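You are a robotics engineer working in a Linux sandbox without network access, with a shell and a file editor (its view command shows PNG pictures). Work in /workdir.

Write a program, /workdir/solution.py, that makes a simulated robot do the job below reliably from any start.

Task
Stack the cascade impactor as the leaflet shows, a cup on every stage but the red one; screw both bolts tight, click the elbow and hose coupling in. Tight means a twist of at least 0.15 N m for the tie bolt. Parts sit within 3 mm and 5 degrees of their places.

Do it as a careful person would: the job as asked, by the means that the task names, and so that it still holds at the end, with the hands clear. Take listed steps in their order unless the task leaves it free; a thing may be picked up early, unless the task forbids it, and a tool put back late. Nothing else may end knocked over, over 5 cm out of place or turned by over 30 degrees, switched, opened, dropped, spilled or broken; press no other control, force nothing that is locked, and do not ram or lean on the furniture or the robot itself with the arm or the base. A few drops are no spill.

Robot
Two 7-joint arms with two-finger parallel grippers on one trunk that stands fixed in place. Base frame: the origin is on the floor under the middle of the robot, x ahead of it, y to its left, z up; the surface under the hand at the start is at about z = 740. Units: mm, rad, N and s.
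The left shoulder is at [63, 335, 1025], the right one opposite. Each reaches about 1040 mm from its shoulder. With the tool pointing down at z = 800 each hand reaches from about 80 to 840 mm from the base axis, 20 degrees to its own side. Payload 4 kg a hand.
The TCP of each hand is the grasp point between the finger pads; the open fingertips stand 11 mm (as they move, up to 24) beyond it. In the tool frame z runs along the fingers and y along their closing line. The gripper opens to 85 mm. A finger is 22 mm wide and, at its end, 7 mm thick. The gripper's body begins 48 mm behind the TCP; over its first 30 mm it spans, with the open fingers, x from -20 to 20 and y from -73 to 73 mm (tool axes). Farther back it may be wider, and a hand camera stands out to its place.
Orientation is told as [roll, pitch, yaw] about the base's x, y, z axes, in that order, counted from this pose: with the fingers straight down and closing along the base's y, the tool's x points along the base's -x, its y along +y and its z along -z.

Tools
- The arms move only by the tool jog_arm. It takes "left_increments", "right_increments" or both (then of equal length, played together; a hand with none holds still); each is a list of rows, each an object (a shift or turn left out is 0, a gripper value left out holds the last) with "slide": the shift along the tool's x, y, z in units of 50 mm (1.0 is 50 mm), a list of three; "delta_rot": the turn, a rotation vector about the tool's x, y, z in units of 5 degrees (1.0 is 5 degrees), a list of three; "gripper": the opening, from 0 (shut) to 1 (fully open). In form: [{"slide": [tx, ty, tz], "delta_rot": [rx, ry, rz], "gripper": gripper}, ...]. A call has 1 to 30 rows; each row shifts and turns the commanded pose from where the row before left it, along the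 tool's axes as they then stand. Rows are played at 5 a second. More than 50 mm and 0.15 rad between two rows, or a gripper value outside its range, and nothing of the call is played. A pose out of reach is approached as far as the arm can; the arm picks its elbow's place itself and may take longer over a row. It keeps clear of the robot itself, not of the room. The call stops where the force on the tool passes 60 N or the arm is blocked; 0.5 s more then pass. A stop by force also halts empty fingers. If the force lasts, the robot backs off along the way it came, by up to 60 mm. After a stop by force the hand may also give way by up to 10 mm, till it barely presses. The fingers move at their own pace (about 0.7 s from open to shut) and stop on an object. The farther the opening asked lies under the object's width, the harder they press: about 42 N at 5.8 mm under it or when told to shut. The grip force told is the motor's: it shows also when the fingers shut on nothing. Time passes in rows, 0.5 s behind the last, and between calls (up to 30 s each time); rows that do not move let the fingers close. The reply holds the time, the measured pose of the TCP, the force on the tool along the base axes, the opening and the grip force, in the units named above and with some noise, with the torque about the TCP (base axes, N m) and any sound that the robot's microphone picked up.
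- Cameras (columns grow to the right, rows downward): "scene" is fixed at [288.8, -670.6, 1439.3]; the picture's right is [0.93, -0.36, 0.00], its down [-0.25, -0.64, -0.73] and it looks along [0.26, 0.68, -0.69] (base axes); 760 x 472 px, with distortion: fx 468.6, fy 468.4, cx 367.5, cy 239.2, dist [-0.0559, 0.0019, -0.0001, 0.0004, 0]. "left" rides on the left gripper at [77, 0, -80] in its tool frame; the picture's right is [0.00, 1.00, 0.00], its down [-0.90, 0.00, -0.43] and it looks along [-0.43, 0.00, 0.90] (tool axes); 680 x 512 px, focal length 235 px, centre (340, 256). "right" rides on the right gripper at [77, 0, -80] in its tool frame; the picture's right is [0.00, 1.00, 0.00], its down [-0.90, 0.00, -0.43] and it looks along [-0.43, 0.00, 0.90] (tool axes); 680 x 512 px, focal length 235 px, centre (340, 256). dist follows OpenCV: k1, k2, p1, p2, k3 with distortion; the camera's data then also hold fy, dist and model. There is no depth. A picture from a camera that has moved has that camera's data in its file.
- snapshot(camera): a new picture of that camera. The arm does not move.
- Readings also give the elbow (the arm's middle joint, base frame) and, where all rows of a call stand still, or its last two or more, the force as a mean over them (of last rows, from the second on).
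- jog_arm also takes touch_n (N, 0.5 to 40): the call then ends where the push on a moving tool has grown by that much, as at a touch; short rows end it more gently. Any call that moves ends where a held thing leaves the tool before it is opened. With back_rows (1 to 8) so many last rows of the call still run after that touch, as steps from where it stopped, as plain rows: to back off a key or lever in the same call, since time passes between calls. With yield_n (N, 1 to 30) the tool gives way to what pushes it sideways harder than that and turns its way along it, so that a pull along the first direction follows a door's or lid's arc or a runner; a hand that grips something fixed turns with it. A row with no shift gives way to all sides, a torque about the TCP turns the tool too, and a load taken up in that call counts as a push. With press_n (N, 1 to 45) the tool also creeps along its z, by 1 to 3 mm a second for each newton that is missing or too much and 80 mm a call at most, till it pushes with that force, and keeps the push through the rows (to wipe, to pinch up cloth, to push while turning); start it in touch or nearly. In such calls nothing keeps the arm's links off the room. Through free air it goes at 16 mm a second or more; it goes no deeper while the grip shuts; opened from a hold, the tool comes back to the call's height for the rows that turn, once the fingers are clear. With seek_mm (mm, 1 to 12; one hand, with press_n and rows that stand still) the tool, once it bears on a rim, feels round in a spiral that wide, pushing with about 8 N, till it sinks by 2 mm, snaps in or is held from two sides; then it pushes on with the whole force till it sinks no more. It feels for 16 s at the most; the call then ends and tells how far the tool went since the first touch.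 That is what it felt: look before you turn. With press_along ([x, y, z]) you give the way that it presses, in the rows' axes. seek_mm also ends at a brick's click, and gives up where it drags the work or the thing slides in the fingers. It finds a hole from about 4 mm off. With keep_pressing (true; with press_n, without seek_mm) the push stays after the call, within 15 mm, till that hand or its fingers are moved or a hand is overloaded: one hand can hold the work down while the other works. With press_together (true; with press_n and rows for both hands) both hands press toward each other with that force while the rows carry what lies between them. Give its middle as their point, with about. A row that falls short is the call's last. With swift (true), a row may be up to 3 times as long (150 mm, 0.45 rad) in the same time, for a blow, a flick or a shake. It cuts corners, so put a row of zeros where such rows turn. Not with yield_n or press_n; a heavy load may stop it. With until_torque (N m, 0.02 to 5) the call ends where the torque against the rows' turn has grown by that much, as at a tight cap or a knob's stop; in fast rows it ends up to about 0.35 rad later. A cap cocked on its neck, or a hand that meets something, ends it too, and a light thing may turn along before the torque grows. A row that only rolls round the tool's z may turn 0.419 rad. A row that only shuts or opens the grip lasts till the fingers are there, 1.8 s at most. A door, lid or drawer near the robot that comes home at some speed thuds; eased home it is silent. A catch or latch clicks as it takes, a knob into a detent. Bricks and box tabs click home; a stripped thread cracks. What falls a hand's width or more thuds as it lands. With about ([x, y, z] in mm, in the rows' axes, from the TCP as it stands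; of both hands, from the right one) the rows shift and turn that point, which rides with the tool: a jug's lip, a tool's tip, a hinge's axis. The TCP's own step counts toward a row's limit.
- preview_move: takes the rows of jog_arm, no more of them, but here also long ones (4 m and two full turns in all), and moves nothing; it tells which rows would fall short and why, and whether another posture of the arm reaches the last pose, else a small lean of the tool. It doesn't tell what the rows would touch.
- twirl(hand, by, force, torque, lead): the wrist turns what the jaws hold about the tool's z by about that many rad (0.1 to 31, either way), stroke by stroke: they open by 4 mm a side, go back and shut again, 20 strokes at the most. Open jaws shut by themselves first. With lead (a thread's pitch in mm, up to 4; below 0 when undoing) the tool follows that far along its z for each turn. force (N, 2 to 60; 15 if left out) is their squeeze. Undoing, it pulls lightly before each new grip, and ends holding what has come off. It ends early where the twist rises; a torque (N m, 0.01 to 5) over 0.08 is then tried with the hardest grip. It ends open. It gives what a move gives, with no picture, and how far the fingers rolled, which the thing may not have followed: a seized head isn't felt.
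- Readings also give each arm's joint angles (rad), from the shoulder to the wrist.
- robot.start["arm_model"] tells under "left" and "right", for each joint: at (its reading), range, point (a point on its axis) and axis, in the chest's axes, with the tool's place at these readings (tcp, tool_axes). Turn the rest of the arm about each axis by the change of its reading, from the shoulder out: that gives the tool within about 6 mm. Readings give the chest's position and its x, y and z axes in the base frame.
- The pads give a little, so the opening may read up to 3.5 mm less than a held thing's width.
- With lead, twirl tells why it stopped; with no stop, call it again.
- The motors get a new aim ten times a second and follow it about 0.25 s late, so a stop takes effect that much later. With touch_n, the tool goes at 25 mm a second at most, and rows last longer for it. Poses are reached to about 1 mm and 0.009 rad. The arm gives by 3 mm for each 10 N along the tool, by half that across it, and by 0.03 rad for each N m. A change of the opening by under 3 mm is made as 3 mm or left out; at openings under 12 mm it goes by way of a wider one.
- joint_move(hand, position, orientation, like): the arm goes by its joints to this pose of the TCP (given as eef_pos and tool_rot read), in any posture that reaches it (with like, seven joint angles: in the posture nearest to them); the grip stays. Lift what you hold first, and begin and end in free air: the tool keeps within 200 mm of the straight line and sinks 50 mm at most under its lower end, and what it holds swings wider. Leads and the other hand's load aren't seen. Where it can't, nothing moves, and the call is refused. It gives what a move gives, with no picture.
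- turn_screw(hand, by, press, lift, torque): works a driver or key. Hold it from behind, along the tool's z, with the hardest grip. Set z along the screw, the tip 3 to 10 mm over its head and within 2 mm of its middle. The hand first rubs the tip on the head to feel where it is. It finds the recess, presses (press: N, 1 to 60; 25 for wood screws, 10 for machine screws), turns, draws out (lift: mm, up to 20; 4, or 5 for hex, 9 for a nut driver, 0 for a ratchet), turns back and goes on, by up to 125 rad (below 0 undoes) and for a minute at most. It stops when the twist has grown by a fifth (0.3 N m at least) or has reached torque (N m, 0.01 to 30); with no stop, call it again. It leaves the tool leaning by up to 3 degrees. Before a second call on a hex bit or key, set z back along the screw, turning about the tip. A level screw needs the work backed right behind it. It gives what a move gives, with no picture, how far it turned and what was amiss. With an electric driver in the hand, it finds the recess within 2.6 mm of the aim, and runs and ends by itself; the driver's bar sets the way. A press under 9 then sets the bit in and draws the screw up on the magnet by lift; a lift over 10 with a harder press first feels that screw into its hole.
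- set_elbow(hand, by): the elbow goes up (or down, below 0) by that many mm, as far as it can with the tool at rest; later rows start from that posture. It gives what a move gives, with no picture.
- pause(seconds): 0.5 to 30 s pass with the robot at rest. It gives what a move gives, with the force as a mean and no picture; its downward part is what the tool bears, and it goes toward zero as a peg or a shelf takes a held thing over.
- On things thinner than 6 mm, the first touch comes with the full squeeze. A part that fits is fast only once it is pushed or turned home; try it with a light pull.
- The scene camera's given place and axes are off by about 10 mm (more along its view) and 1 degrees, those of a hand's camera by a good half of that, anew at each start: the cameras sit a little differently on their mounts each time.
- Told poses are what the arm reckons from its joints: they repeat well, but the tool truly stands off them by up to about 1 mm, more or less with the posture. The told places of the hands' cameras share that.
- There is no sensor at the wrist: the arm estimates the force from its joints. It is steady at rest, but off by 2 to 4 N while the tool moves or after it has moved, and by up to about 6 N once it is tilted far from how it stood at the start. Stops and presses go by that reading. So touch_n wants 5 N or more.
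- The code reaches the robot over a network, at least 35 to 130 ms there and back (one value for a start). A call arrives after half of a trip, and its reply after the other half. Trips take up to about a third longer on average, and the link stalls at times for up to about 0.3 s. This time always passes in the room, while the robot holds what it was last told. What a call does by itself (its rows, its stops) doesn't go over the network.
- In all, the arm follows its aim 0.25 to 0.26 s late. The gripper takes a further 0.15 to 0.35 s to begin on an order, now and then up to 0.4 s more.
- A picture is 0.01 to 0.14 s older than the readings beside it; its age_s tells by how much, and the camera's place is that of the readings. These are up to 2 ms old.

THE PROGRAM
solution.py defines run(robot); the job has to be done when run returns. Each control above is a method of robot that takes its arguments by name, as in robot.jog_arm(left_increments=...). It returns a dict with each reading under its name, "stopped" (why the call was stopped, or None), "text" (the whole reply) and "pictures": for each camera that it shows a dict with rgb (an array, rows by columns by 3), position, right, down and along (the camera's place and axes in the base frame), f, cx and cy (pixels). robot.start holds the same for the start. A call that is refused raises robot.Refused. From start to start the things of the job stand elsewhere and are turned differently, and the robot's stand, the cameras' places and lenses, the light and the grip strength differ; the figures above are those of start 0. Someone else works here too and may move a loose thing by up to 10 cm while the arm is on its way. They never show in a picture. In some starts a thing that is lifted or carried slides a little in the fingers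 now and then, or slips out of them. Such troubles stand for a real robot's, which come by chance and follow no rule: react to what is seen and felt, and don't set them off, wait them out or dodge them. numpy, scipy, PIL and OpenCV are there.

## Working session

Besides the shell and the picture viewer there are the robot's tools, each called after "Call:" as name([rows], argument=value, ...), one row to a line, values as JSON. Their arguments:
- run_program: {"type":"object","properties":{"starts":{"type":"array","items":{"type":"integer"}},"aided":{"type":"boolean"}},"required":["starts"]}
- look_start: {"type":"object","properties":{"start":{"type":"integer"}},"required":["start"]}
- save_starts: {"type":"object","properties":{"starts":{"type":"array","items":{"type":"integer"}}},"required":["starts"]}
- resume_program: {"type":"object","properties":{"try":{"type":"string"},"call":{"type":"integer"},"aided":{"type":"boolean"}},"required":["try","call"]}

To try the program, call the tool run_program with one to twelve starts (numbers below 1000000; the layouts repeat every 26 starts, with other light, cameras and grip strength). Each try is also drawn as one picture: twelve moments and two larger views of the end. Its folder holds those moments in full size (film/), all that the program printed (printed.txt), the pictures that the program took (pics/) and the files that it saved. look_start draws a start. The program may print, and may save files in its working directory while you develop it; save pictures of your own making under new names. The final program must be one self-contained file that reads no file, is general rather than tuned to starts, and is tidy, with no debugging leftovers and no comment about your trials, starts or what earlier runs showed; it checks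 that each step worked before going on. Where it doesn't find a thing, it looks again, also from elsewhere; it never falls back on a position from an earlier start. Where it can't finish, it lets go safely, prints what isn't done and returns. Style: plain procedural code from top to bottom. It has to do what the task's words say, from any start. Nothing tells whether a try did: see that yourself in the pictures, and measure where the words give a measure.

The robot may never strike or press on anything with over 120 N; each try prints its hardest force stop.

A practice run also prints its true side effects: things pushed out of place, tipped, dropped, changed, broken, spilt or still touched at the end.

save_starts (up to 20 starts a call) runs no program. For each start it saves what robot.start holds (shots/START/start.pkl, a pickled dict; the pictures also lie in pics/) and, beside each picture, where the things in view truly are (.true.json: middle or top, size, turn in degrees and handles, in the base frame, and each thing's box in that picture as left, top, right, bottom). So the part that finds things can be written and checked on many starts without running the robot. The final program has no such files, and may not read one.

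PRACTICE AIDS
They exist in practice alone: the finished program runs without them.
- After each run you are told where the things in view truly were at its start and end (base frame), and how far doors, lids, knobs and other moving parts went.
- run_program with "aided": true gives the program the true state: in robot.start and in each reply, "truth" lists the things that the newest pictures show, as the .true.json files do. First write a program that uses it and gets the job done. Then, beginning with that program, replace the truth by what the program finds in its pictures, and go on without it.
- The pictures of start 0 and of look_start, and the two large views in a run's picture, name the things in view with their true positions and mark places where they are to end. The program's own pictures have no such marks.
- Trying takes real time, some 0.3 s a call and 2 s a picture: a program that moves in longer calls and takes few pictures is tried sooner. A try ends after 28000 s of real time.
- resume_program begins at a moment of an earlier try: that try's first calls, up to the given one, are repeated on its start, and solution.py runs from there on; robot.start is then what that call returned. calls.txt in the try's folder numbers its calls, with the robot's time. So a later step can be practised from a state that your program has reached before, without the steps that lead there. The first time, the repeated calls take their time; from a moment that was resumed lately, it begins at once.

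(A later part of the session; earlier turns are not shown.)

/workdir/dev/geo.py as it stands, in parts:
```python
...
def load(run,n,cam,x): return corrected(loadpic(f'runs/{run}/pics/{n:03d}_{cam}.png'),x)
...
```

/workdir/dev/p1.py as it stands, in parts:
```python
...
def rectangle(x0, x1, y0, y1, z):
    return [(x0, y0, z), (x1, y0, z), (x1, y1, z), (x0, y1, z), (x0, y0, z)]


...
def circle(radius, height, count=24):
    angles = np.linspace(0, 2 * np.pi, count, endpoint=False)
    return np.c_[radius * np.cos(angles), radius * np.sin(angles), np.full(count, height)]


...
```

View /workdir/start0/pics/000_scene.png

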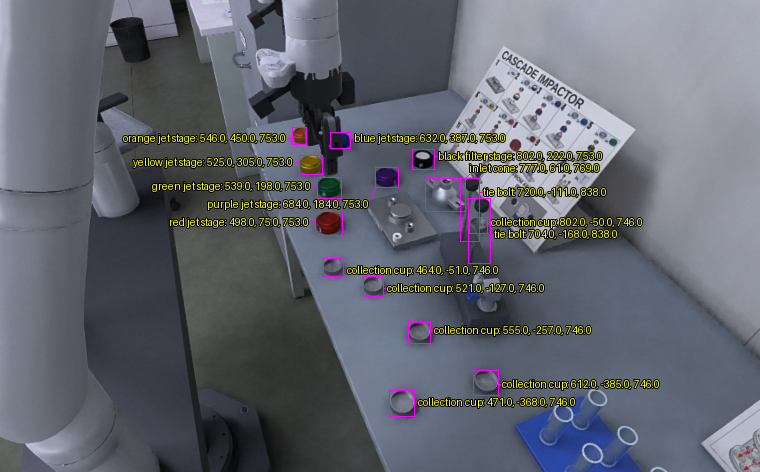

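```bash
cd /workdir; cat dev/t2.py; cat dev/kin.py; ls runs; ls runs/015_start0 runs/015_start0/pics; cat runs/015_start0/printed.txt | cut -c1-330 | head -50; python -c "
import pickle
T=pickle.load(open('dev/truth.pkl','rb'))
for t in T[0]: print(t)
"
```

```text
from off import *
import p1 as M
ALL={}
for s in range(12):
    t0=time.time(); V=[]; tb=[]
    for h in ('left','right'):
        v,t=M.calibrate(h,survey_views(M,s,h)); V+=v; tb.append(t)
    table=np.mean(tb); ALL[s]=(V,table); out=f'{s} table {np.round(tb,1)}'
    for kind,key,n,lev in (('stage','stage',20,0),('cup','cup',30,0),('cone','cone',8,0),('knob','bolt',10,5),('base','base',8,0)):
        C=M.candidates(V,kind,table+lev,n); T=[t for t in TRUTH[s] if key in t['name']]; good=[];bad=[];err=[]
        for r,p in C:
            d=[np.linalg.norm(p[0][:2]-t['centre'][:2]) for t in T]
            if d and min(d)<5: good.append(r); err.append(min(d))
            elif not d or min(d)>25: bad.append((round(r,2),min(TRUTH[s],key=lambda t:np.linalg.norm(p[0][:2]-t['centre'][:2]))['name'][:3] if min(np.linalg.norm(p[0][:2]-t['centre'][:2]) for t in TRUTH[s])<25 else p[0][:2].round().astype(int).tolist()))
        out+=f'\n   {kind} {len(good)}/{len(T)} min {min(good,default=0):.2f} err {max(err,default=0):.1f} bad {bad[:3]}'
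        if kind=='base': out+=f' yaw {np.degrees(M.yaw_of(C[0][1][1])):.1f}'
    print(out,round(time.time()-t0),flush=True)
    pickle.dump(([{k:v[k] for k in v if k!='tree'} for v in V],table),open(f'/tmp/sv{s}.pkl','wb'))
from lib import *
def fk(m,q,chest=np.array([0,0,1024.8])):
    R=np.eye(3); t=np.zeros(3); pts=[]; axs=[]
    for i in range(7):
        a=np.array(m['axis'][i]); a/=np.linalg.norm(a); p=np.array(m['point'][i])
        pts.append(R@p+t+chest); axs.append(R@a)
        Ri=Rot.from_rotvec(a*(q[i]-m['at'][i])).as_matrix()
        t=R@(p-Ri@p)+t; R=R@Ri
    return R@np.array(m['tcp'])+t+chest, R@np.array(m['tool_axes']).T, np.array(pts), np.array(axs)
002_start1
004_start0
005_start0
006_start0
007_start0
008_start0
009_start0
010_start0
011_start0
012_start0
013_start0
014_start0
015_start0
016_start0
016_start1
016_start10
016_start11
016_start2
016_start3
016_start4
016_start5
016_start6
016_start7
016_start8
016_start9
runs/015_start0:
calls.txt
film
film.png
pics
printed.txt
solution.py

runs/015_start0/pics:
489_right.json
489_right.png
494_right.json
494_right.png
496_right.json
496_right.png
501_right.json
501_right.png
504_right.json
504_right.png
506_right.json
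506_right.png
509_right.json
509_right.png
512_right.json
512_right.png
516_right.json
516_right.png
519_right.json
519_right.png
522_right.json
522_right.png
530_right.json
530_right.png
534_right.json
534_right.png
goto err [ 0.5  0.5 -1.5] [-0.  2.  0.] t 891.1 r [648.8, 29.2, 1074.5] F [-1.9, -1.0, -1.8] M [0.24, -0.38, 0.07] gap 50.0 0.1 q [0.53, 0.89, -0.39, 0.45, 0.48, 1.64, -0.67] 
goto err [-1.3  0.5  1.9] [ 3. -5.  4.] t 892.7 r [598.7, -149.5, 1071.9] F [-0.8, 3.1, -1.5] M [-0.17, -0.16, -0.15] gap 50.0 0.0 q [0.09, 0.55, -0.5, 1.11, 0.34, 1.38, -0.54] 
goto err [ 0.  -1.6  0.1] [-2.  2. -6.] t 895.9 r [660.0, -251.6, 950.1] F [-1.7, 1.9, -1.3] M [0.02, -0.22, 0.09] gap 50.0 0.1 q [-0.14, 0.8, -0.25, 1.04, -0.14, 1.31, -1.58] 
goto err [ 0.9  0.1 -0.5] [-3.  2.  3.] t 897.1 r [690.4, -189.5, 875.1] F [-1.2, 1.5, -1.2] M [-0.14, -0.28, 0.02] gap 40.1 0.0 q [-0.02, 0.94, -0.22, 0.98, -0.14, 1.2, -1.63] 
goto err [ 0.4  0.5 -1.1] [-0.  2.  3.] t 898.2 r [689.9, -229.1, 854.5] F [-3.3, 0.9, 0.0] M [-0.01, -0.47, 0.03] gap 40.1 0.1 q [-0.09, 0.96, -0.22, 1.02, -0.14, 1.16, -1.56] 
goto err [ 0.2 -0.  -0.2] [-3.  2.  2.] t 899.3 r [689.7, -229.6, 825.4] F [-1.3, 1.6, -0.3] M [-0.06, -0.15, 0.08] gap 40.1 0.1 q [-0.09, 0.99, -0.22, 1.05, -0.14, 1.11, -1.54] 
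goto err [-0.2  0.4 -0.4] [-2. -0.  1.] t 900.2 r [689.3, -229.2, 815.2] F [-1.5, 2.3, -0.9] M [-0.21, -0.31, 0.1] gap 40.1 0.1 q [-0.09, 1.0, -0.22, 1.06, -0.14, 1.08, -1.53] 
grip 0 t 901.6 r [689.2, -229.3, 815.2] F [-1.5, 2.3, -1.2] M [-0.21, -0.31, 0.09] gap 16.3 41.8 q [-0.09, 1.0, -0.22, 1.06, -0.14, 1.08, -1.53] 
off [-0.3 -7.3 40.2]
goto err [-0.2  0.3 -0.3] [-3.  2.  1.] t 902.8 r [689.3, -229.3, 845.3] F [-0.8, 1.7, -2.9] M [0.03, -0.13, 0.06] gap 16.3 41.5 q [-0.08, 0.97, -0.22, 1.03, -0.15, 1.14, -1.55] 
pause t 904.1 r [689.5, -229.3, 845.2] F [-0.5, 1.7, -2.3] M [-0.01, -0.08, 0.08] gap 16.3 41.8 q [-0.08, 0.97, -0.22, 1.03, -0.15, 1.14, -1.55] 
[('hose c', [689.0, -222.0, 825.0], 0, -105.0)]
goto err [-0.2 -0.4 -0.4] [-2.  2.  2.] t 905.6 r [613.0, -127.7, 844.8] F [-1.9, 0.1, -0.9] M [0.16, -0.35, 0.05] gap 16.3 41.7 q [0.06, 0.83, -0.25, 1.35, -0.16, 0.92, -1.7] 
goto err [-0.4  0.1 -0.9] [-3. -0.  1.] t 906.9 r [612.8, -77.2, 829.3] F [-0.8, 1.8, -0.9] M [-0.19, -0.26, 0.22] gap 16.3 41.5 q [0.16, 0.87, -0.22, 1.32, -0.16, 0.88, -1.77] 
goto err [-0.2 -0.9 -1.6] [-2.  2.  2.] t 908.6 r [613.0, -42.5, 816.6] F [-2.8, 1.3, -1.8] M [-0.03, -0.5, -0.03] gap 16.3 42.0 q [0.22, 0.91, -0.21, 1.28, -0.17, 0.87, -1.82] 
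corr err [-0.9  0.4 -1.4] [-3. -0.  1.] t 910.2 r [612.5, -40.3, 818.4] F [-1.1, 1.2, -2.4] M [0.06, -0.3, -0.07] gap 16.3 41.7 q [0.23, 0.9, -0.21, 1.27, -0.17, 0.87, -1.82] 
pause t 911.5 r [612.6, -40.3, 818.6] F [-1.1, 1.1, -2.5] M [0.09, -0.28, -0.06] gap 16.3 41.4 q [0.23, 0.9, -0.21, 1.27, -0.17, 0.87, -1.82] 
[('inlet ', [650.0, 30.0, 932.0], 0, 90.0), ('hose c', [613.0, -33.0, 799.0], 0, -105.0)]
touch err [-0.3 -0.3 10. ] [-3. -0.  1.] t 913.4 r [613.1, -41.0, 805.8] F [-1.8, 1.9, -1.1] M [-0.14, -0.36, 0.1] gap 16.3 41.7 q [0.23, 0.92, -0.21, 1.28, -0.17, 0.85, -1.81] ["stopped in row 6 (right hand): the force on the tool changed by as much as was asked; the commanded pose now lies on the row's line, as far along as th
tip [613.4 -33.7 765.6]
pause t 914.6 r [613.1, -41.0, 805.8] F [-1.7, 1.9, -1.3] M [-0.14, -0.36, 0.1] gap 16.3 42.1 q [0.23, 0.92, -0.21, 1.28, -0.17, 0.85, -1.81] 
[('inlet ', [650.0, 30.0, 932.0], 0, 90.0), ('hose c', [613.0, -34.0, 786.0], 2, -105.0)]
press 10 t 917.6 r [613.0, -41.0, 802.1] F [-4.9, -2.3, 10.2] M [-0.18, -0.21, 0.21] gap 16.3 42.3 q [0.23, 0.93, -0.21, 1.29, -0.17, 0.84, -1.81] 
None
pause t 918.8 r [613.0, -41.0, 802.1] F [-4.8, -2.4, 10.2] M [-0.17, -0.2, 0.23] gap 16.3 42.0 q [0.23, 0.93, -0.21, 1.29, -0.17, 0.84, -1.81] 
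tip [613.3 -33.7 761.9]
[('inlet ', [650.0, 30.0, 932.0], 0, 90.0), ('hose c', [613.0, -34.0, 782.0], 2, -105.0)]
press 17 t 921.9 r [612.9, -41.4, 797.3] F [-8.1, -4.3, 16.8] M [-0.08, -0.12, 0.24] gap 16.3 42.0 q [0.23, 0.94, -0.21, 1.29, -0.18, 0.83, -1.8] ['heard: snap']
None
pause t 923.0 r [612.9, -41.4, 797.3] F [-8.0, -4.2, 16.8] M [-0.1, -0.12, 0.22] gap 16.3 41.8 q [0.23, 0.94, -0.21, 1.29, -0.18, 0.83, -1.8] 
tip [613.2 -34.1 757.1]
[('inlet ', [650.0, 30.0, 932.0], 0, 90.0), ('hose c', [613.0, -34.0, 777.0], 2, -105.0)]
press 25 t 926.1 r [613.0, -41.5, 797.2] F [-10.8, -6.2, 24.3] M [-0.05, -0.03, 0.25] gap 16.3 41.6 q [0.22, 0.94, -0.21, 1.29, -0.18, 0.83, -1.79] 
None
pause t 927.2 r [613.0, -41.5, 797.1] F [-10.7, -6.1, 24.3] M [-0.05, -0.01, 0.25] gap 16.3 41.9 q [0.22, 0.94, -0.21, 1.29, -0.18, 0.83, -1.79] 
tip [613.3 -34.2 756.9]
[('inlet ', [650.0, 30.0, 932.0], 0, 90.0), ('hose c', [613.0, -34.0, 777.0], 2, -105.0)]
press 1 t 930.4 r [613.0, -41.3, 797.3] F [-1.9, -0.7, 0.7] M [-0.1, -0.34, 0.17] gap 16.3 41.5 q [0.23, 0.93, -0.2, 1.29, -0.18, 0.83, -1.8] 
None
pause t 931.5 r [613.0, -41.3, 797.3] F [-1.9, -0.7, 0.7] M [-0.11, -0.34, 0.18] gap 16.3 41.9 q [0.23, 0.93, -0.2, 1.29, -0.18, 0.83, -1.8] 
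goto err [-0.1  0.1 -2.9] [-2. -0.  0.] t 932.7 r [612.9, -41.2, 797.4] F [-0.5, -0.2, -2.7] M [-0.11, -0.37, 0.16] gap 16.3 41.5 q [0.24, 0.93, -0.2, 1.29, -0.18, 0.83, -1.8] 
pause t 933.8 r [612.9, -41.2, 797.4] F [-0.5, -0.2, -2.6] M [-0.12, -0.39, 0.17] gap 16.3 41.8 q [0.24, 0.93, -0.2, 1.29, -0.18, 0.83, -1.8] 
goto err [-0.2  0.1 -5.8] [-2. -1. -0.] t 935.0 r [612.8, -41.2, 797.5] F [1.9, 1.9, -7.8] M [-0.1, -0.48, 0.16] gap 16.3 41.8 q [0.24, 0.93, -0.2, 1.29, -0.18, 0.83, -1.8] 
pause t 936.1 r [612.8, -41.2, 797.5] F [1.8, 2.0, -7.8] M [-0.1, -0.46, 0.14] gap 16.3 41.6 q [0.24, 0.93, -0.2, 1.29, -0.18, 0.83, -1.8] 
[('inlet ', [650.0, 30.0, 932.0], 0, 90.0), ('hose c', [613.0, -34.0, 777.0], 2, -105.0)]
goto err [-0.1  0.1 -1.7] [-2. -1. -0.] t 937.1 r [612.9, -41.2, 797.6] F [-0.5, -0.2, -2.9] M [-0.15, -0.39, 0.16] gap 16.3 42.0 q [0.24, 0.93, -0.2, 1.29, -0.18, 0.83, -1.8] 
grip 30 t 938.3 r [612.4, -40.3, 797.6] F [-1.1, 2.1, -1.2] M [-0.08, -0.19, 0.15] gap 29.9 0.1 q [0.24, 0.93, -0.2, 1.29, -0.18, 0.83, -1.8] 
goto err [-0.2  0.1 -0.6] [3. 0. 5.] t 939.4 r [612.8, -81.2, 828.7] F [-0.6, -0.5, -0.9] M [0.25, -0.15, 0.06] gap 30.3 0.1 q [0.16, 0.86, -0.21, 1.32, -0.18, 0.88, -1.74] 
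[('inlet ', [650.0, 30.0, 932.0], 0, 90.0), ('hose c', [613.0, -34.0, 777.0], 2, -105.0)]
{'name': 'black filter stage', 'centre': [802.0, 222.0, 753.0], 'size': [56.0, 56.0, 25.0], 'yaw': -153.0, 'tilt': 0, 'foot_top_z': [740.0, 765.0], 'box': [267, 328, 297, 356]}
{'name': 'collection cup', 'centre': [471.0, -368.0, 746.0], 'size': [38.0, 38.0, 13.0], 'yaw': -164.0, 'tilt': 0, 'foot_top_z': [740.0, 753.0]}
{'name': 'purple jet stage', 'centre': [684.0, 184.0, 753.0], 'size': [56.0, 56.0, 25.0], 'yaw': -98.0, 'tilt': 0, 'foot_top_z': [740.0, 765.0], 'box': [234, 276, 270, 308]}
{'name': 'collection cup', 'centre': [802.0, -50.0, 746.0], 'size': [38.0, 38.0, 13.0], 'yaw': 172.0, 'tilt': 0, 'foot_top_z': [740.0, 753.0], 'box': [133, 332, 158, 350]}
{'name': 'blue jet stage', 'centre': [632.0, 387.0, 753.0], 'size': [56.0, 56.0, 25.0], 'yaw': 108.0, 'tilt': 0, 'foot_top_z': [740.0, 765.0], 'box': [352, 247, 387, 282]}
{'name': 'collection cup', 'centre': [555.0, -257.0, 746.0], 'size': [38.0, 38.0, 13.0], 'yaw': 165.0, 'tilt': 0, 'foot_top_z': [740.0, 753.0]}
{'name': 'green jet stage', 'centre': [539.0, 198.0, 753.0], 'size': [56.0, 56.0, 25.0], 'yaw': 76.0, 'tilt': 0, 'foot_top_z': [740.0, 765.0], 'box': [223, 190, 266, 230]}
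{'name': 'collection cup', 'centre': [612.0, -385.0, 746.0], 'size': [38.0, 38.0, 13.0], 'yaw': 117.0, 'tilt': 0, 'foot_top_z': [740.0, 753.0]}
{'name': 'yellow jet stage', 'centre': [525.0, 305.0, 753.0], 'size': [56.0, 56.0, 25.0], 'yaw': 61.0, 'tilt': 0, 'foot_top_z': [740.0, 765.0], 'box': [296, 180, 336, 221]}
{'name': 'collection cup', 'centre': [521.0, -127.0, 746.0], 'size': [38.0, 38.0, 13.0], 'yaw': -109.0, 'tilt': 0, 'foot_top_z': [740.0, 753.0], 'box': [3, 186, 43, 213]}
{'name': 'orange jet stage', 'centre': [546.0, 450.0, 753.0], 'size': [56.0, 56.0, 25.0], 'yaw': -78.0, 'tilt': 0, 'foot_top_z': [740.0, 765.0], 'box': [394, 194, 436, 234]}
{'name': 'collection cup', 'centre': [464.0, -51.0, 746.0], 'size': [38.0, 38.0, 13.0], 'yaw': -79.0, 'tilt': 0, 'foot_top_z': [740.0, 753.0], 'box': [32, 142, 74, 173]}
{'name': 'red jet stage', 'centre': [498.0, 75.0, 753.0], 'size': [56.0, 56.0, 25.0], 'yaw': -58.0, 'tilt': 0, 'foot_top_z': [740.0, 765.0], 'box': [127, 161, 178, 204]}
{'name': 'inlet cone', 'centre': [777.0, 61.0, 769.0], 'size': [118.0, 56.0, 58.0], 'yaw': 101.0, 'tilt': 0, 'foot_top_z': [740.0, 798.0], 'box': [160, 318, 211, 358]}
{'name': 'tie bolt', 'centre': [720.0, -111.0, 838.0], 'size': [25.0, 25.0, 186.0], 'yaw': -105.0, 'tilt': 0, 'foot_top_z': [745.0, 931.0], 'box': [0, 320, 78, 376]}
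{'name': 'tie bolt', 'centre': [704.0, -168.0, 838.0], 'size': [25.0, 25.0, 186.0], 'yaw': -105.0, 'tilt': 0, 'foot_top_z': [745.0, 931.0], 'box': [0, 313, 39, 338]}
```

```bash
cd /workdir; for r in 009 010 013 014 015; do echo "=== $r"; sed -n '/^def run/,$p' runs/${r}_start0/solution.py; done; sed -n '/^def pick/,/^def run/p' runs/009_start0/solution.py
```

```text
=== 009
def run(robot):
    init(robot)
    goto('right',(450,-250,950),att(0,0))
    st=[(632,387),(539,198),(525,305),(546,450),(498,75)]
    cups=[(464,-51),(471,-368),(612,-385),(802,-50),None]
    for k,(s,c) in enumerate(zip(st,cups)):
        z=770.5+19*(k+2)
        h='left'; off=pick(h,s,744,56,att(-10,10)); put(h,off,z,att(-27,10),dxy=[(0,0),(0,2.5),(0,0),(0,0),(0,0)][k])
        goto(h,(500,300,950),att(0,0)); elbow(h,200)
        if c is None: break
        if c[0]<800:
            h='right'; off=pick(h,c,745,38,att(10,10)); put(h,off,z+19.5,att(30,10),w=38,clear=12,under=0)
            goto(h,(450,-250,950),att(0,0)); elbow(h,200)
        else:
            h='left'; goto(h,(700,0,950),att(-27,27)); off=pick(h,c,744,38,att(-27,27),back=5); put(h,off,z+19.5,att(-27,27),w=38,clear=12,under=0)
            goto(h,(500,300,950),att(0,0)); elbow(h,200)
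    h='left'; goto(h,(700,150,950),att(-20,20))
    off=pick(h,(777.3,60.3),740+45,28,att(-20,20)); put(h,off,770.5+19*7,att(-31,20),w=28,clear=14)
    goto(h,(500,300,1000),att(0,0)); elbow(h,200)
    h='right'; goto(h,(560,-100,1020),att(30,20))
    for c,hd,t in [((650,29,1090),30,25),((620,-40,1080),30,30)]:
        camto(h,c,att(hd,t)); snap(h)
    snap('scene')
=== 010
def run(robot):
    init(robot)
    h='right'; R=att(0,0)
    goto(h,(640,-170,985),R)
    p=tcp_for((703.7,-168.9),919.5,24,R)
    goto(h,p+35*UP,R,grip=44); snap(h); fine(h,p+10*UP); rel(h,-10*UP,step=10); grip(h,0)
    off=pose(h)[0]-[703.7,-168.9,745]
    rel(h,46*UP,step=10); snap(h)
    goto(h,off+[650.4,-50,790]); snap(h)
    fine(h,off+[650.4,-42,777]); snap(h)
    rel(h,[0,25,0],step=3,touch_n=6,tag='side'); snap(h); pause(h); tr(['bolt','cone'])
    rel(h,-18*UP,step=2,touch_n=6,tag='touch'); print('tip',pose(h)[0]-off); snap(h); pause(h); tr(['bolt','cone'])
    S['r']=robot.twirl(hand=h,by=6.0,force=15,lead=1.0); show(h,'twirl'); snap(h); pause(h); tr(['bolt','cone'])
    S['r']=robot.twirl(hand=h,by=31,force=15,lead=1.0,torque=0.25); show(h,'twirl'); snap(h); pause(h); tr(['bolt','cone'])
    snap('scene')
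=== 013
def run(robot):
    init(robot)
    h='right'; grip(h,40); rel(h,35*UP); R=att(37,6)
    p=tcp_for((650.4,76),944,24,R)
    goto(h,p+30*UP,R); snap(h); fine(h,p+8*UP); rel(h,-8*UP,step=10)
    for i in range(5):
        S['r']=robot.twirl(hand=h,by=31,force=15,lead=1.0,torque=0.3); show(h,'twirl'); print(S['r']['stopped'])
        snap(h); pause(h); tr(['bolt','cone'])
        if 'torque' in (S['r']['text']) or i>=2: break
    CMD[h]=pose(h)
    rel(h,40*UP)
=== 014
def run(robot):
    init(robot)
    h='right'; R=att(-15,15)
    goto(h,(600,-30,1020),att(10,15)); goto(h,(620,-250,1000),R); elbow(h,150)
    p=tcp_for((676.5,-276),820,27,R,back=3)
    goto(h,p+60*UP-[50,-13,0],R,grip=50); snap(h); goto(h,p+40*UP); snap(h); fine(h,p+10*UP); rel(h,-10*UP,step=10); grip(h,0)
    off=pose(h)[0]-[676.5,-276,773]; print('off',off)
    rel(h,30*UP,step=10); snap(h); pause(h); tr(['elbow'])
    off=Rot.from_euler('z',d(15)).apply(off); R=att(0,15)
    goto(h,off+[620,-200,990]); goto(h,off+[600,29.5,985],R); snap(h); 
    fine(h,off+[650.3,29.3,970]); snap(h); pause(h); tr(['elbow','cone'])
    rel(h,-24*UP,step=3,touch_n=6,tag='touch'); print('tip',pose(h)[0]-off); snap(h); pause(h); tr(['elbow','cone'])
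    for n in (10,20,35):
        press(h,n); pause(h); print('tip',pose(h)[0]-off); snap(h); tr(['elbow','cone'])
    rel(h,3*UP,step=1); pause(h); rel(h,2*UP,step=1); pause(h); snap(h); tr(['elbow','cone'])
    grip(h,50); rel(h,40*UP); snap(h); tr(['elbow','cone'])
=== 015
def run(robot):
    init(robot)
    h='right'; rel(h,40*UP); CMD[h]=pose(h); R=att(-90,-18)
    goto(h,(600,-150,1070),att(0,10)); CMD[h]=pose(h); goto(h,(660,-250,950),R); CMD[h]=pose(h)
    p=tcp_for((689.5,-222),789,16,R,back=0)
    goto(h,p+60*UP+[0,40,0],R,grip=40); snap(h); goto(h,p+40*UP); snap(h); fine(h,p+10*UP); rel(h,-10*UP,step=10); grip(h,0)
    off=pose(h)[0]-[689.5,-222,775]; print('off',off)
    rel(h,30*UP,step=10); snap(h); pause(h); tr(['hose'])
    goto(h,off+[613.5,-120,805]); snap(h); goto(h,off+[613.5,-70,790],R); snap(h); 
    fine(h,off+[613.5,-34.3,778]); snap(h); pause(h); tr(['hose','cone'])
    rel(h,-24*UP,step=3,touch_n=6,tag='touch'); print('tip',pose(h)[0]-off); snap(h); pause(h); tr(['hose','cone'])
    for n in (10,17,25):
        press(h,n,12); pause(h); print('tip',pose(h)[0]-off); snap(h); tr(['hose','cone'])
    press(h,1,12); pause(h)
    rel(h,3*UP,step=1); pause(h); rel(h,3*UP,step=1); pause(h); snap(h); tr(['hose','cone'])
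    rel(h,-4*UP); grip(h,30); rel(h,[0,-40,30]); snap(h); tr(['hose','cone'])
def pick(h,xy,ztip,w,R,back=0.,sq=6,high=60):
    p=tcp_for(xy,ztip,w,R,back)
    goto(h,p+high*UP,R,grip=w+20); snap(h)
    fine(h,p+10*UP); rel(h,-10*UP,step=10)
    grip(h,w-sq); off=pose(h)[0]-np.r_[xy,740.]
    rel(h,high*UP); snap(h)
    return off
B=np.array([650.6,29,770.5])
def put(h,off,z,R,dxy=(0,0),w=56,clear=22,under=3):
    p=np.r_[B[:2]+dxy,z]+off
    f=R[:,0]*[1,1,0]; f/=np.linalg.norm(f)
    goto(h,np.r_[CMD[h][0][:2],max(p[2]+35,CMD[h][0][2])])
    goto(h,p+35*UP-60*f,R); snap(h)
    fine(h,p+clear*UP)
    rel(h,-(clear+under)*UP,step=2,touch_n=6,tag='touch'); print('   off seat',np.round(pose(h)[0]-p,1))
    grip(h,w+12); CMD[h]=pose(h); rel(h,40*UP); rel(h,-30*f); snap(h)
    print([(t['name'][:6],t['centre'],t['tilt'],t['yaw']) for t in S['r'].get('truth',[]) if abs(t['centre'][0]-650)<40 and abs(t['centre'][1]-29)<40][-3:])
def run(robot):
```

```bash
cd /workdir; cat > /tmp/lay.py <<'E'
import pickle,numpy as np,cv2
T=pickle.load(open('dev/truth.pkl','rb'))
col={'black':(0,0,0),'purple':(200,0,150),'blue':(255,0,0),'green':(0,160,0),'yellow':(0,220,220),'orange':(0,130,255),'red':(0,0,255)}
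ims=[]
for s in range(26):
    im=np.full((150,300,3),255,np.uint8)
    P=lambda c:(int(150-c[1]/4),int(150-(c[0]-350)/4))
    for t in T[s]:
        n=t['name']; c=t['centre']
        if 'stage' in n: cv2.circle(im,P(c),7,col[n.split()[0]],-1)
        elif 'cup' in n: cv2.circle(im,P(c),5,(120,120,120),1)
        elif 'cone' in n:
            cv2.circle(im,P(c),7,(100,100,100),2); a=np.radians(t['yaw']); d=59*np.array([np.cos(a),np.sin(a),0]); cv2.line(im,P(c-d),P(c+d),(100,100,100),2)
        elif 'bolt' in n: cv2.circle(im,P(c),3,(0,0,0),-1)
        else: cv2.circle(im,P(c),3,(255,0,255),-1)
    cv2.putText(im,str(s),(2,12),0,0.4,(0,0,0)); cv2.rectangle(im,(0,0),(299,149),(0,0,0))
    ims.append(im)
ims+= [ims[0]*0]*2
cv2.imwrite('view/a.png',np.vstack([np.hstack(ims[i:i+4]) for i in range(0,28,4)]))
E
python /tmp/lay.py
```

```text
(no output)
```

View /workdir/view/a.png

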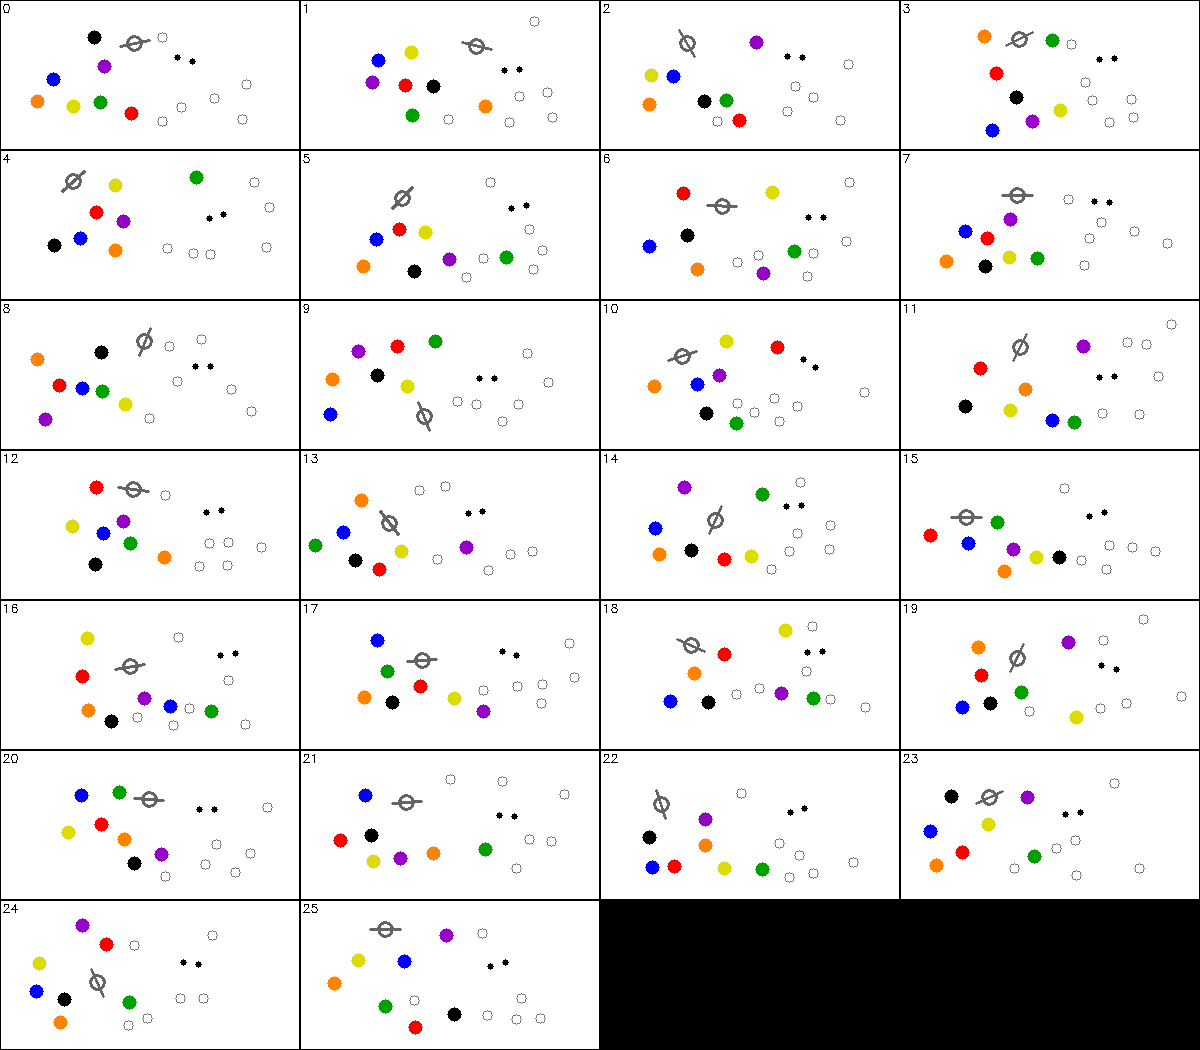

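```bash
cd /workdir; grep -h twirl runs/01[0-3]_start0/printed.txt | cut -c1-900; grep -h "press\|touch" runs/014_start0/printed.txt | cut -c1-420; python - <<'E'
import cv2,numpy as np,glob
ims=[]
for s in (1,4,9,14,19,23):
    f=glob.glob(f'shots/{s}/pics/*scene.png')[0]; ims.append(cv2.resize(cv2.imread(f),None,fx=0.9,fy=0.9,interpolation=cv2.INTER_AREA))
cv2.imwrite('view/a.png',np.vstack([np.hstack(ims[i:i+2]) for i in range(0,6,2)]))
E
```

```text
twirl t 401.0 r [650.4, -16.7, 966.1] F [-0.3, 0.9, -0.3] M [0.02, -0.15, 0.16] gap 36.0 0.0 q [0.51, 0.99, 0.08, 0.52, -0.06, 1.62, -0.19] ['fingers rolled: 6.004', 'strokes: 4']
twirl t 465.1 r [650.7, -16.9, 964.4] F [-1.6, 0.3, -2.0] M [0.04, -0.15, 0.1] gap 36.0 0.0 q [0.57, 1.01, 0.37, 0.49, -0.31, 1.67, -2.74] ['fingers rolled: 15.184', 'strokes: 6']
twirl t 540.1 r [650.0, -17.1, 962.6] F [-1.1, 1.0, 0.6] M [-0.01, -0.31, -0.02] gap 36.0 0.1 q [0.56, 1.0, 0.33, 0.51, -0.28, 1.65, -2.75] ['fingers rolled: 15.708', 'strokes: 6']
twirl t 564.3 r [649.7, -17.4, 962.8] F [-1.4, -0.1, 0.2] M [0.15, -0.18, 0.15] gap 36.0 0.1 q [0.46, 1.0, -0.14, 0.51, 0.12, 1.63, 0.59] ['fingers rolled: 0.541', 'strokes: 2', 'stopped: the twist at the wrist rose to the torque asked for']
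twirl t 577.4 r [649.7, -17.3, 963.0] F [-0.7, 2.4, -0.1] M [-0.2, -0.18, 0.15] gap 36.0 0.1 q [0.46, 1.0, -0.12, 0.51, 0.11, 1.64, 0.51] ['fingers rolled: 0.035', 'strokes: 2', 'stopped: the twist at the wrist rose to the torque asked for']
twirl t 590.7 r [649.8, -17.1, 963.1] F [-1.0, 0.3, -1.9] M [0.16, -0.16, 0.14] gap 36.0 0.1 q [0.46, 1.0, -0.12, 0.5, 0.11, 1.64, 0.46] ['fingers rolled: 0.035', 'strokes: 2', 'stopped: the twist at the wrist rose to the torque asked for']
twirl t 603.6 r [649.7, -17.2, 963.3] F [-1.4, 2.4, -0.7] M [-0.3, -0.23, 0.1] gap 36.0 0.2 q [0.47, 1.01, -0.12, 0.5, 0.11, 1.64, 0.46] ['fingers rolled: 0.0', 'strokes: 2', 'stopped: the twist at the wrist rose to the torque asked for']
twirl t 715.8 r [648.0, 72.8, 967.6] F [-1.2, 1.4, 1.1] M [-0.05, -0.26, 0.1] gap 36.0 0.1 q [0.64, 1.07, 0.22, 0.35, -0.19, 1.63, -2.71] ['fingers rolled: 15.359', 'strokes: 6']
twirl t 777.6 r [648.0, 73.9, 967.2] F [-1.7, 1.6, -1.1] M [-0.07, -0.4, 0.09] gap 36.0 0.1 q [0.64, 1.06, 0.2, 0.37, -0.17, 1.6, -2.7] ['fingers rolled: 12.566', 'strokes: 5']
twirl t 843.1 r [648.1, 74.0, 965.3] F [-2.7, 0.7, -0.1] M [0.06, -0.48, 0.04] gap 36.0 0.1 q [0.6, 1.09, -0.05, 0.31, 0.07, 1.64, -0.1] ['fingers rolled: 9.652', 'strokes: 6', 'stopped: the twist at the wrist rose to the torque asked for']
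touch err [ 1.   1.3 17.5] [-4.  9.  1.] t 871.6 r [646.5, 28.3, 1033.7] F [-0.9, 0.3, -0.3] M [-0.04, -0.16, 0.15] gap 27.9 42.3 q [0.47, 0.87, -0.49, 0.66, 0.55, 1.49, -0.76] ["stopped in row 6 (right hand): the force on the tool changed by as much as was asked; the commanded pose now lies on the row's line, as far along as the tool got"]
press 10 t 875.0 r [646.6, 28.3, 1033.7] F [-3.1, -0.4, 9.4] M [-0.03, 0.02, 0.14] gap 27.9 42.0 q [0.47, 0.87, -0.49, 0.66, 0.54, 1.48, -0.76] 
press 20 t 878.4 r [646.6, 28.4, 1033.6] F [-4.3, -0.5, 18.2] M [-0.12, -0.01, 0.13] gap 27.9 41.7 q [0.46, 0.86, -0.49, 0.68, 0.54, 1.47, -0.76] 
press 35 t 881.9 r [648.5, 29.0, 1020.5] F [-3.5, -2.0, 34.5] M [-0.12, -0.29, 0.24] gap 27.9 41.5 q [0.46, 0.84, -0.48, 0.76, 0.55, 1.39, -0.8] 
```

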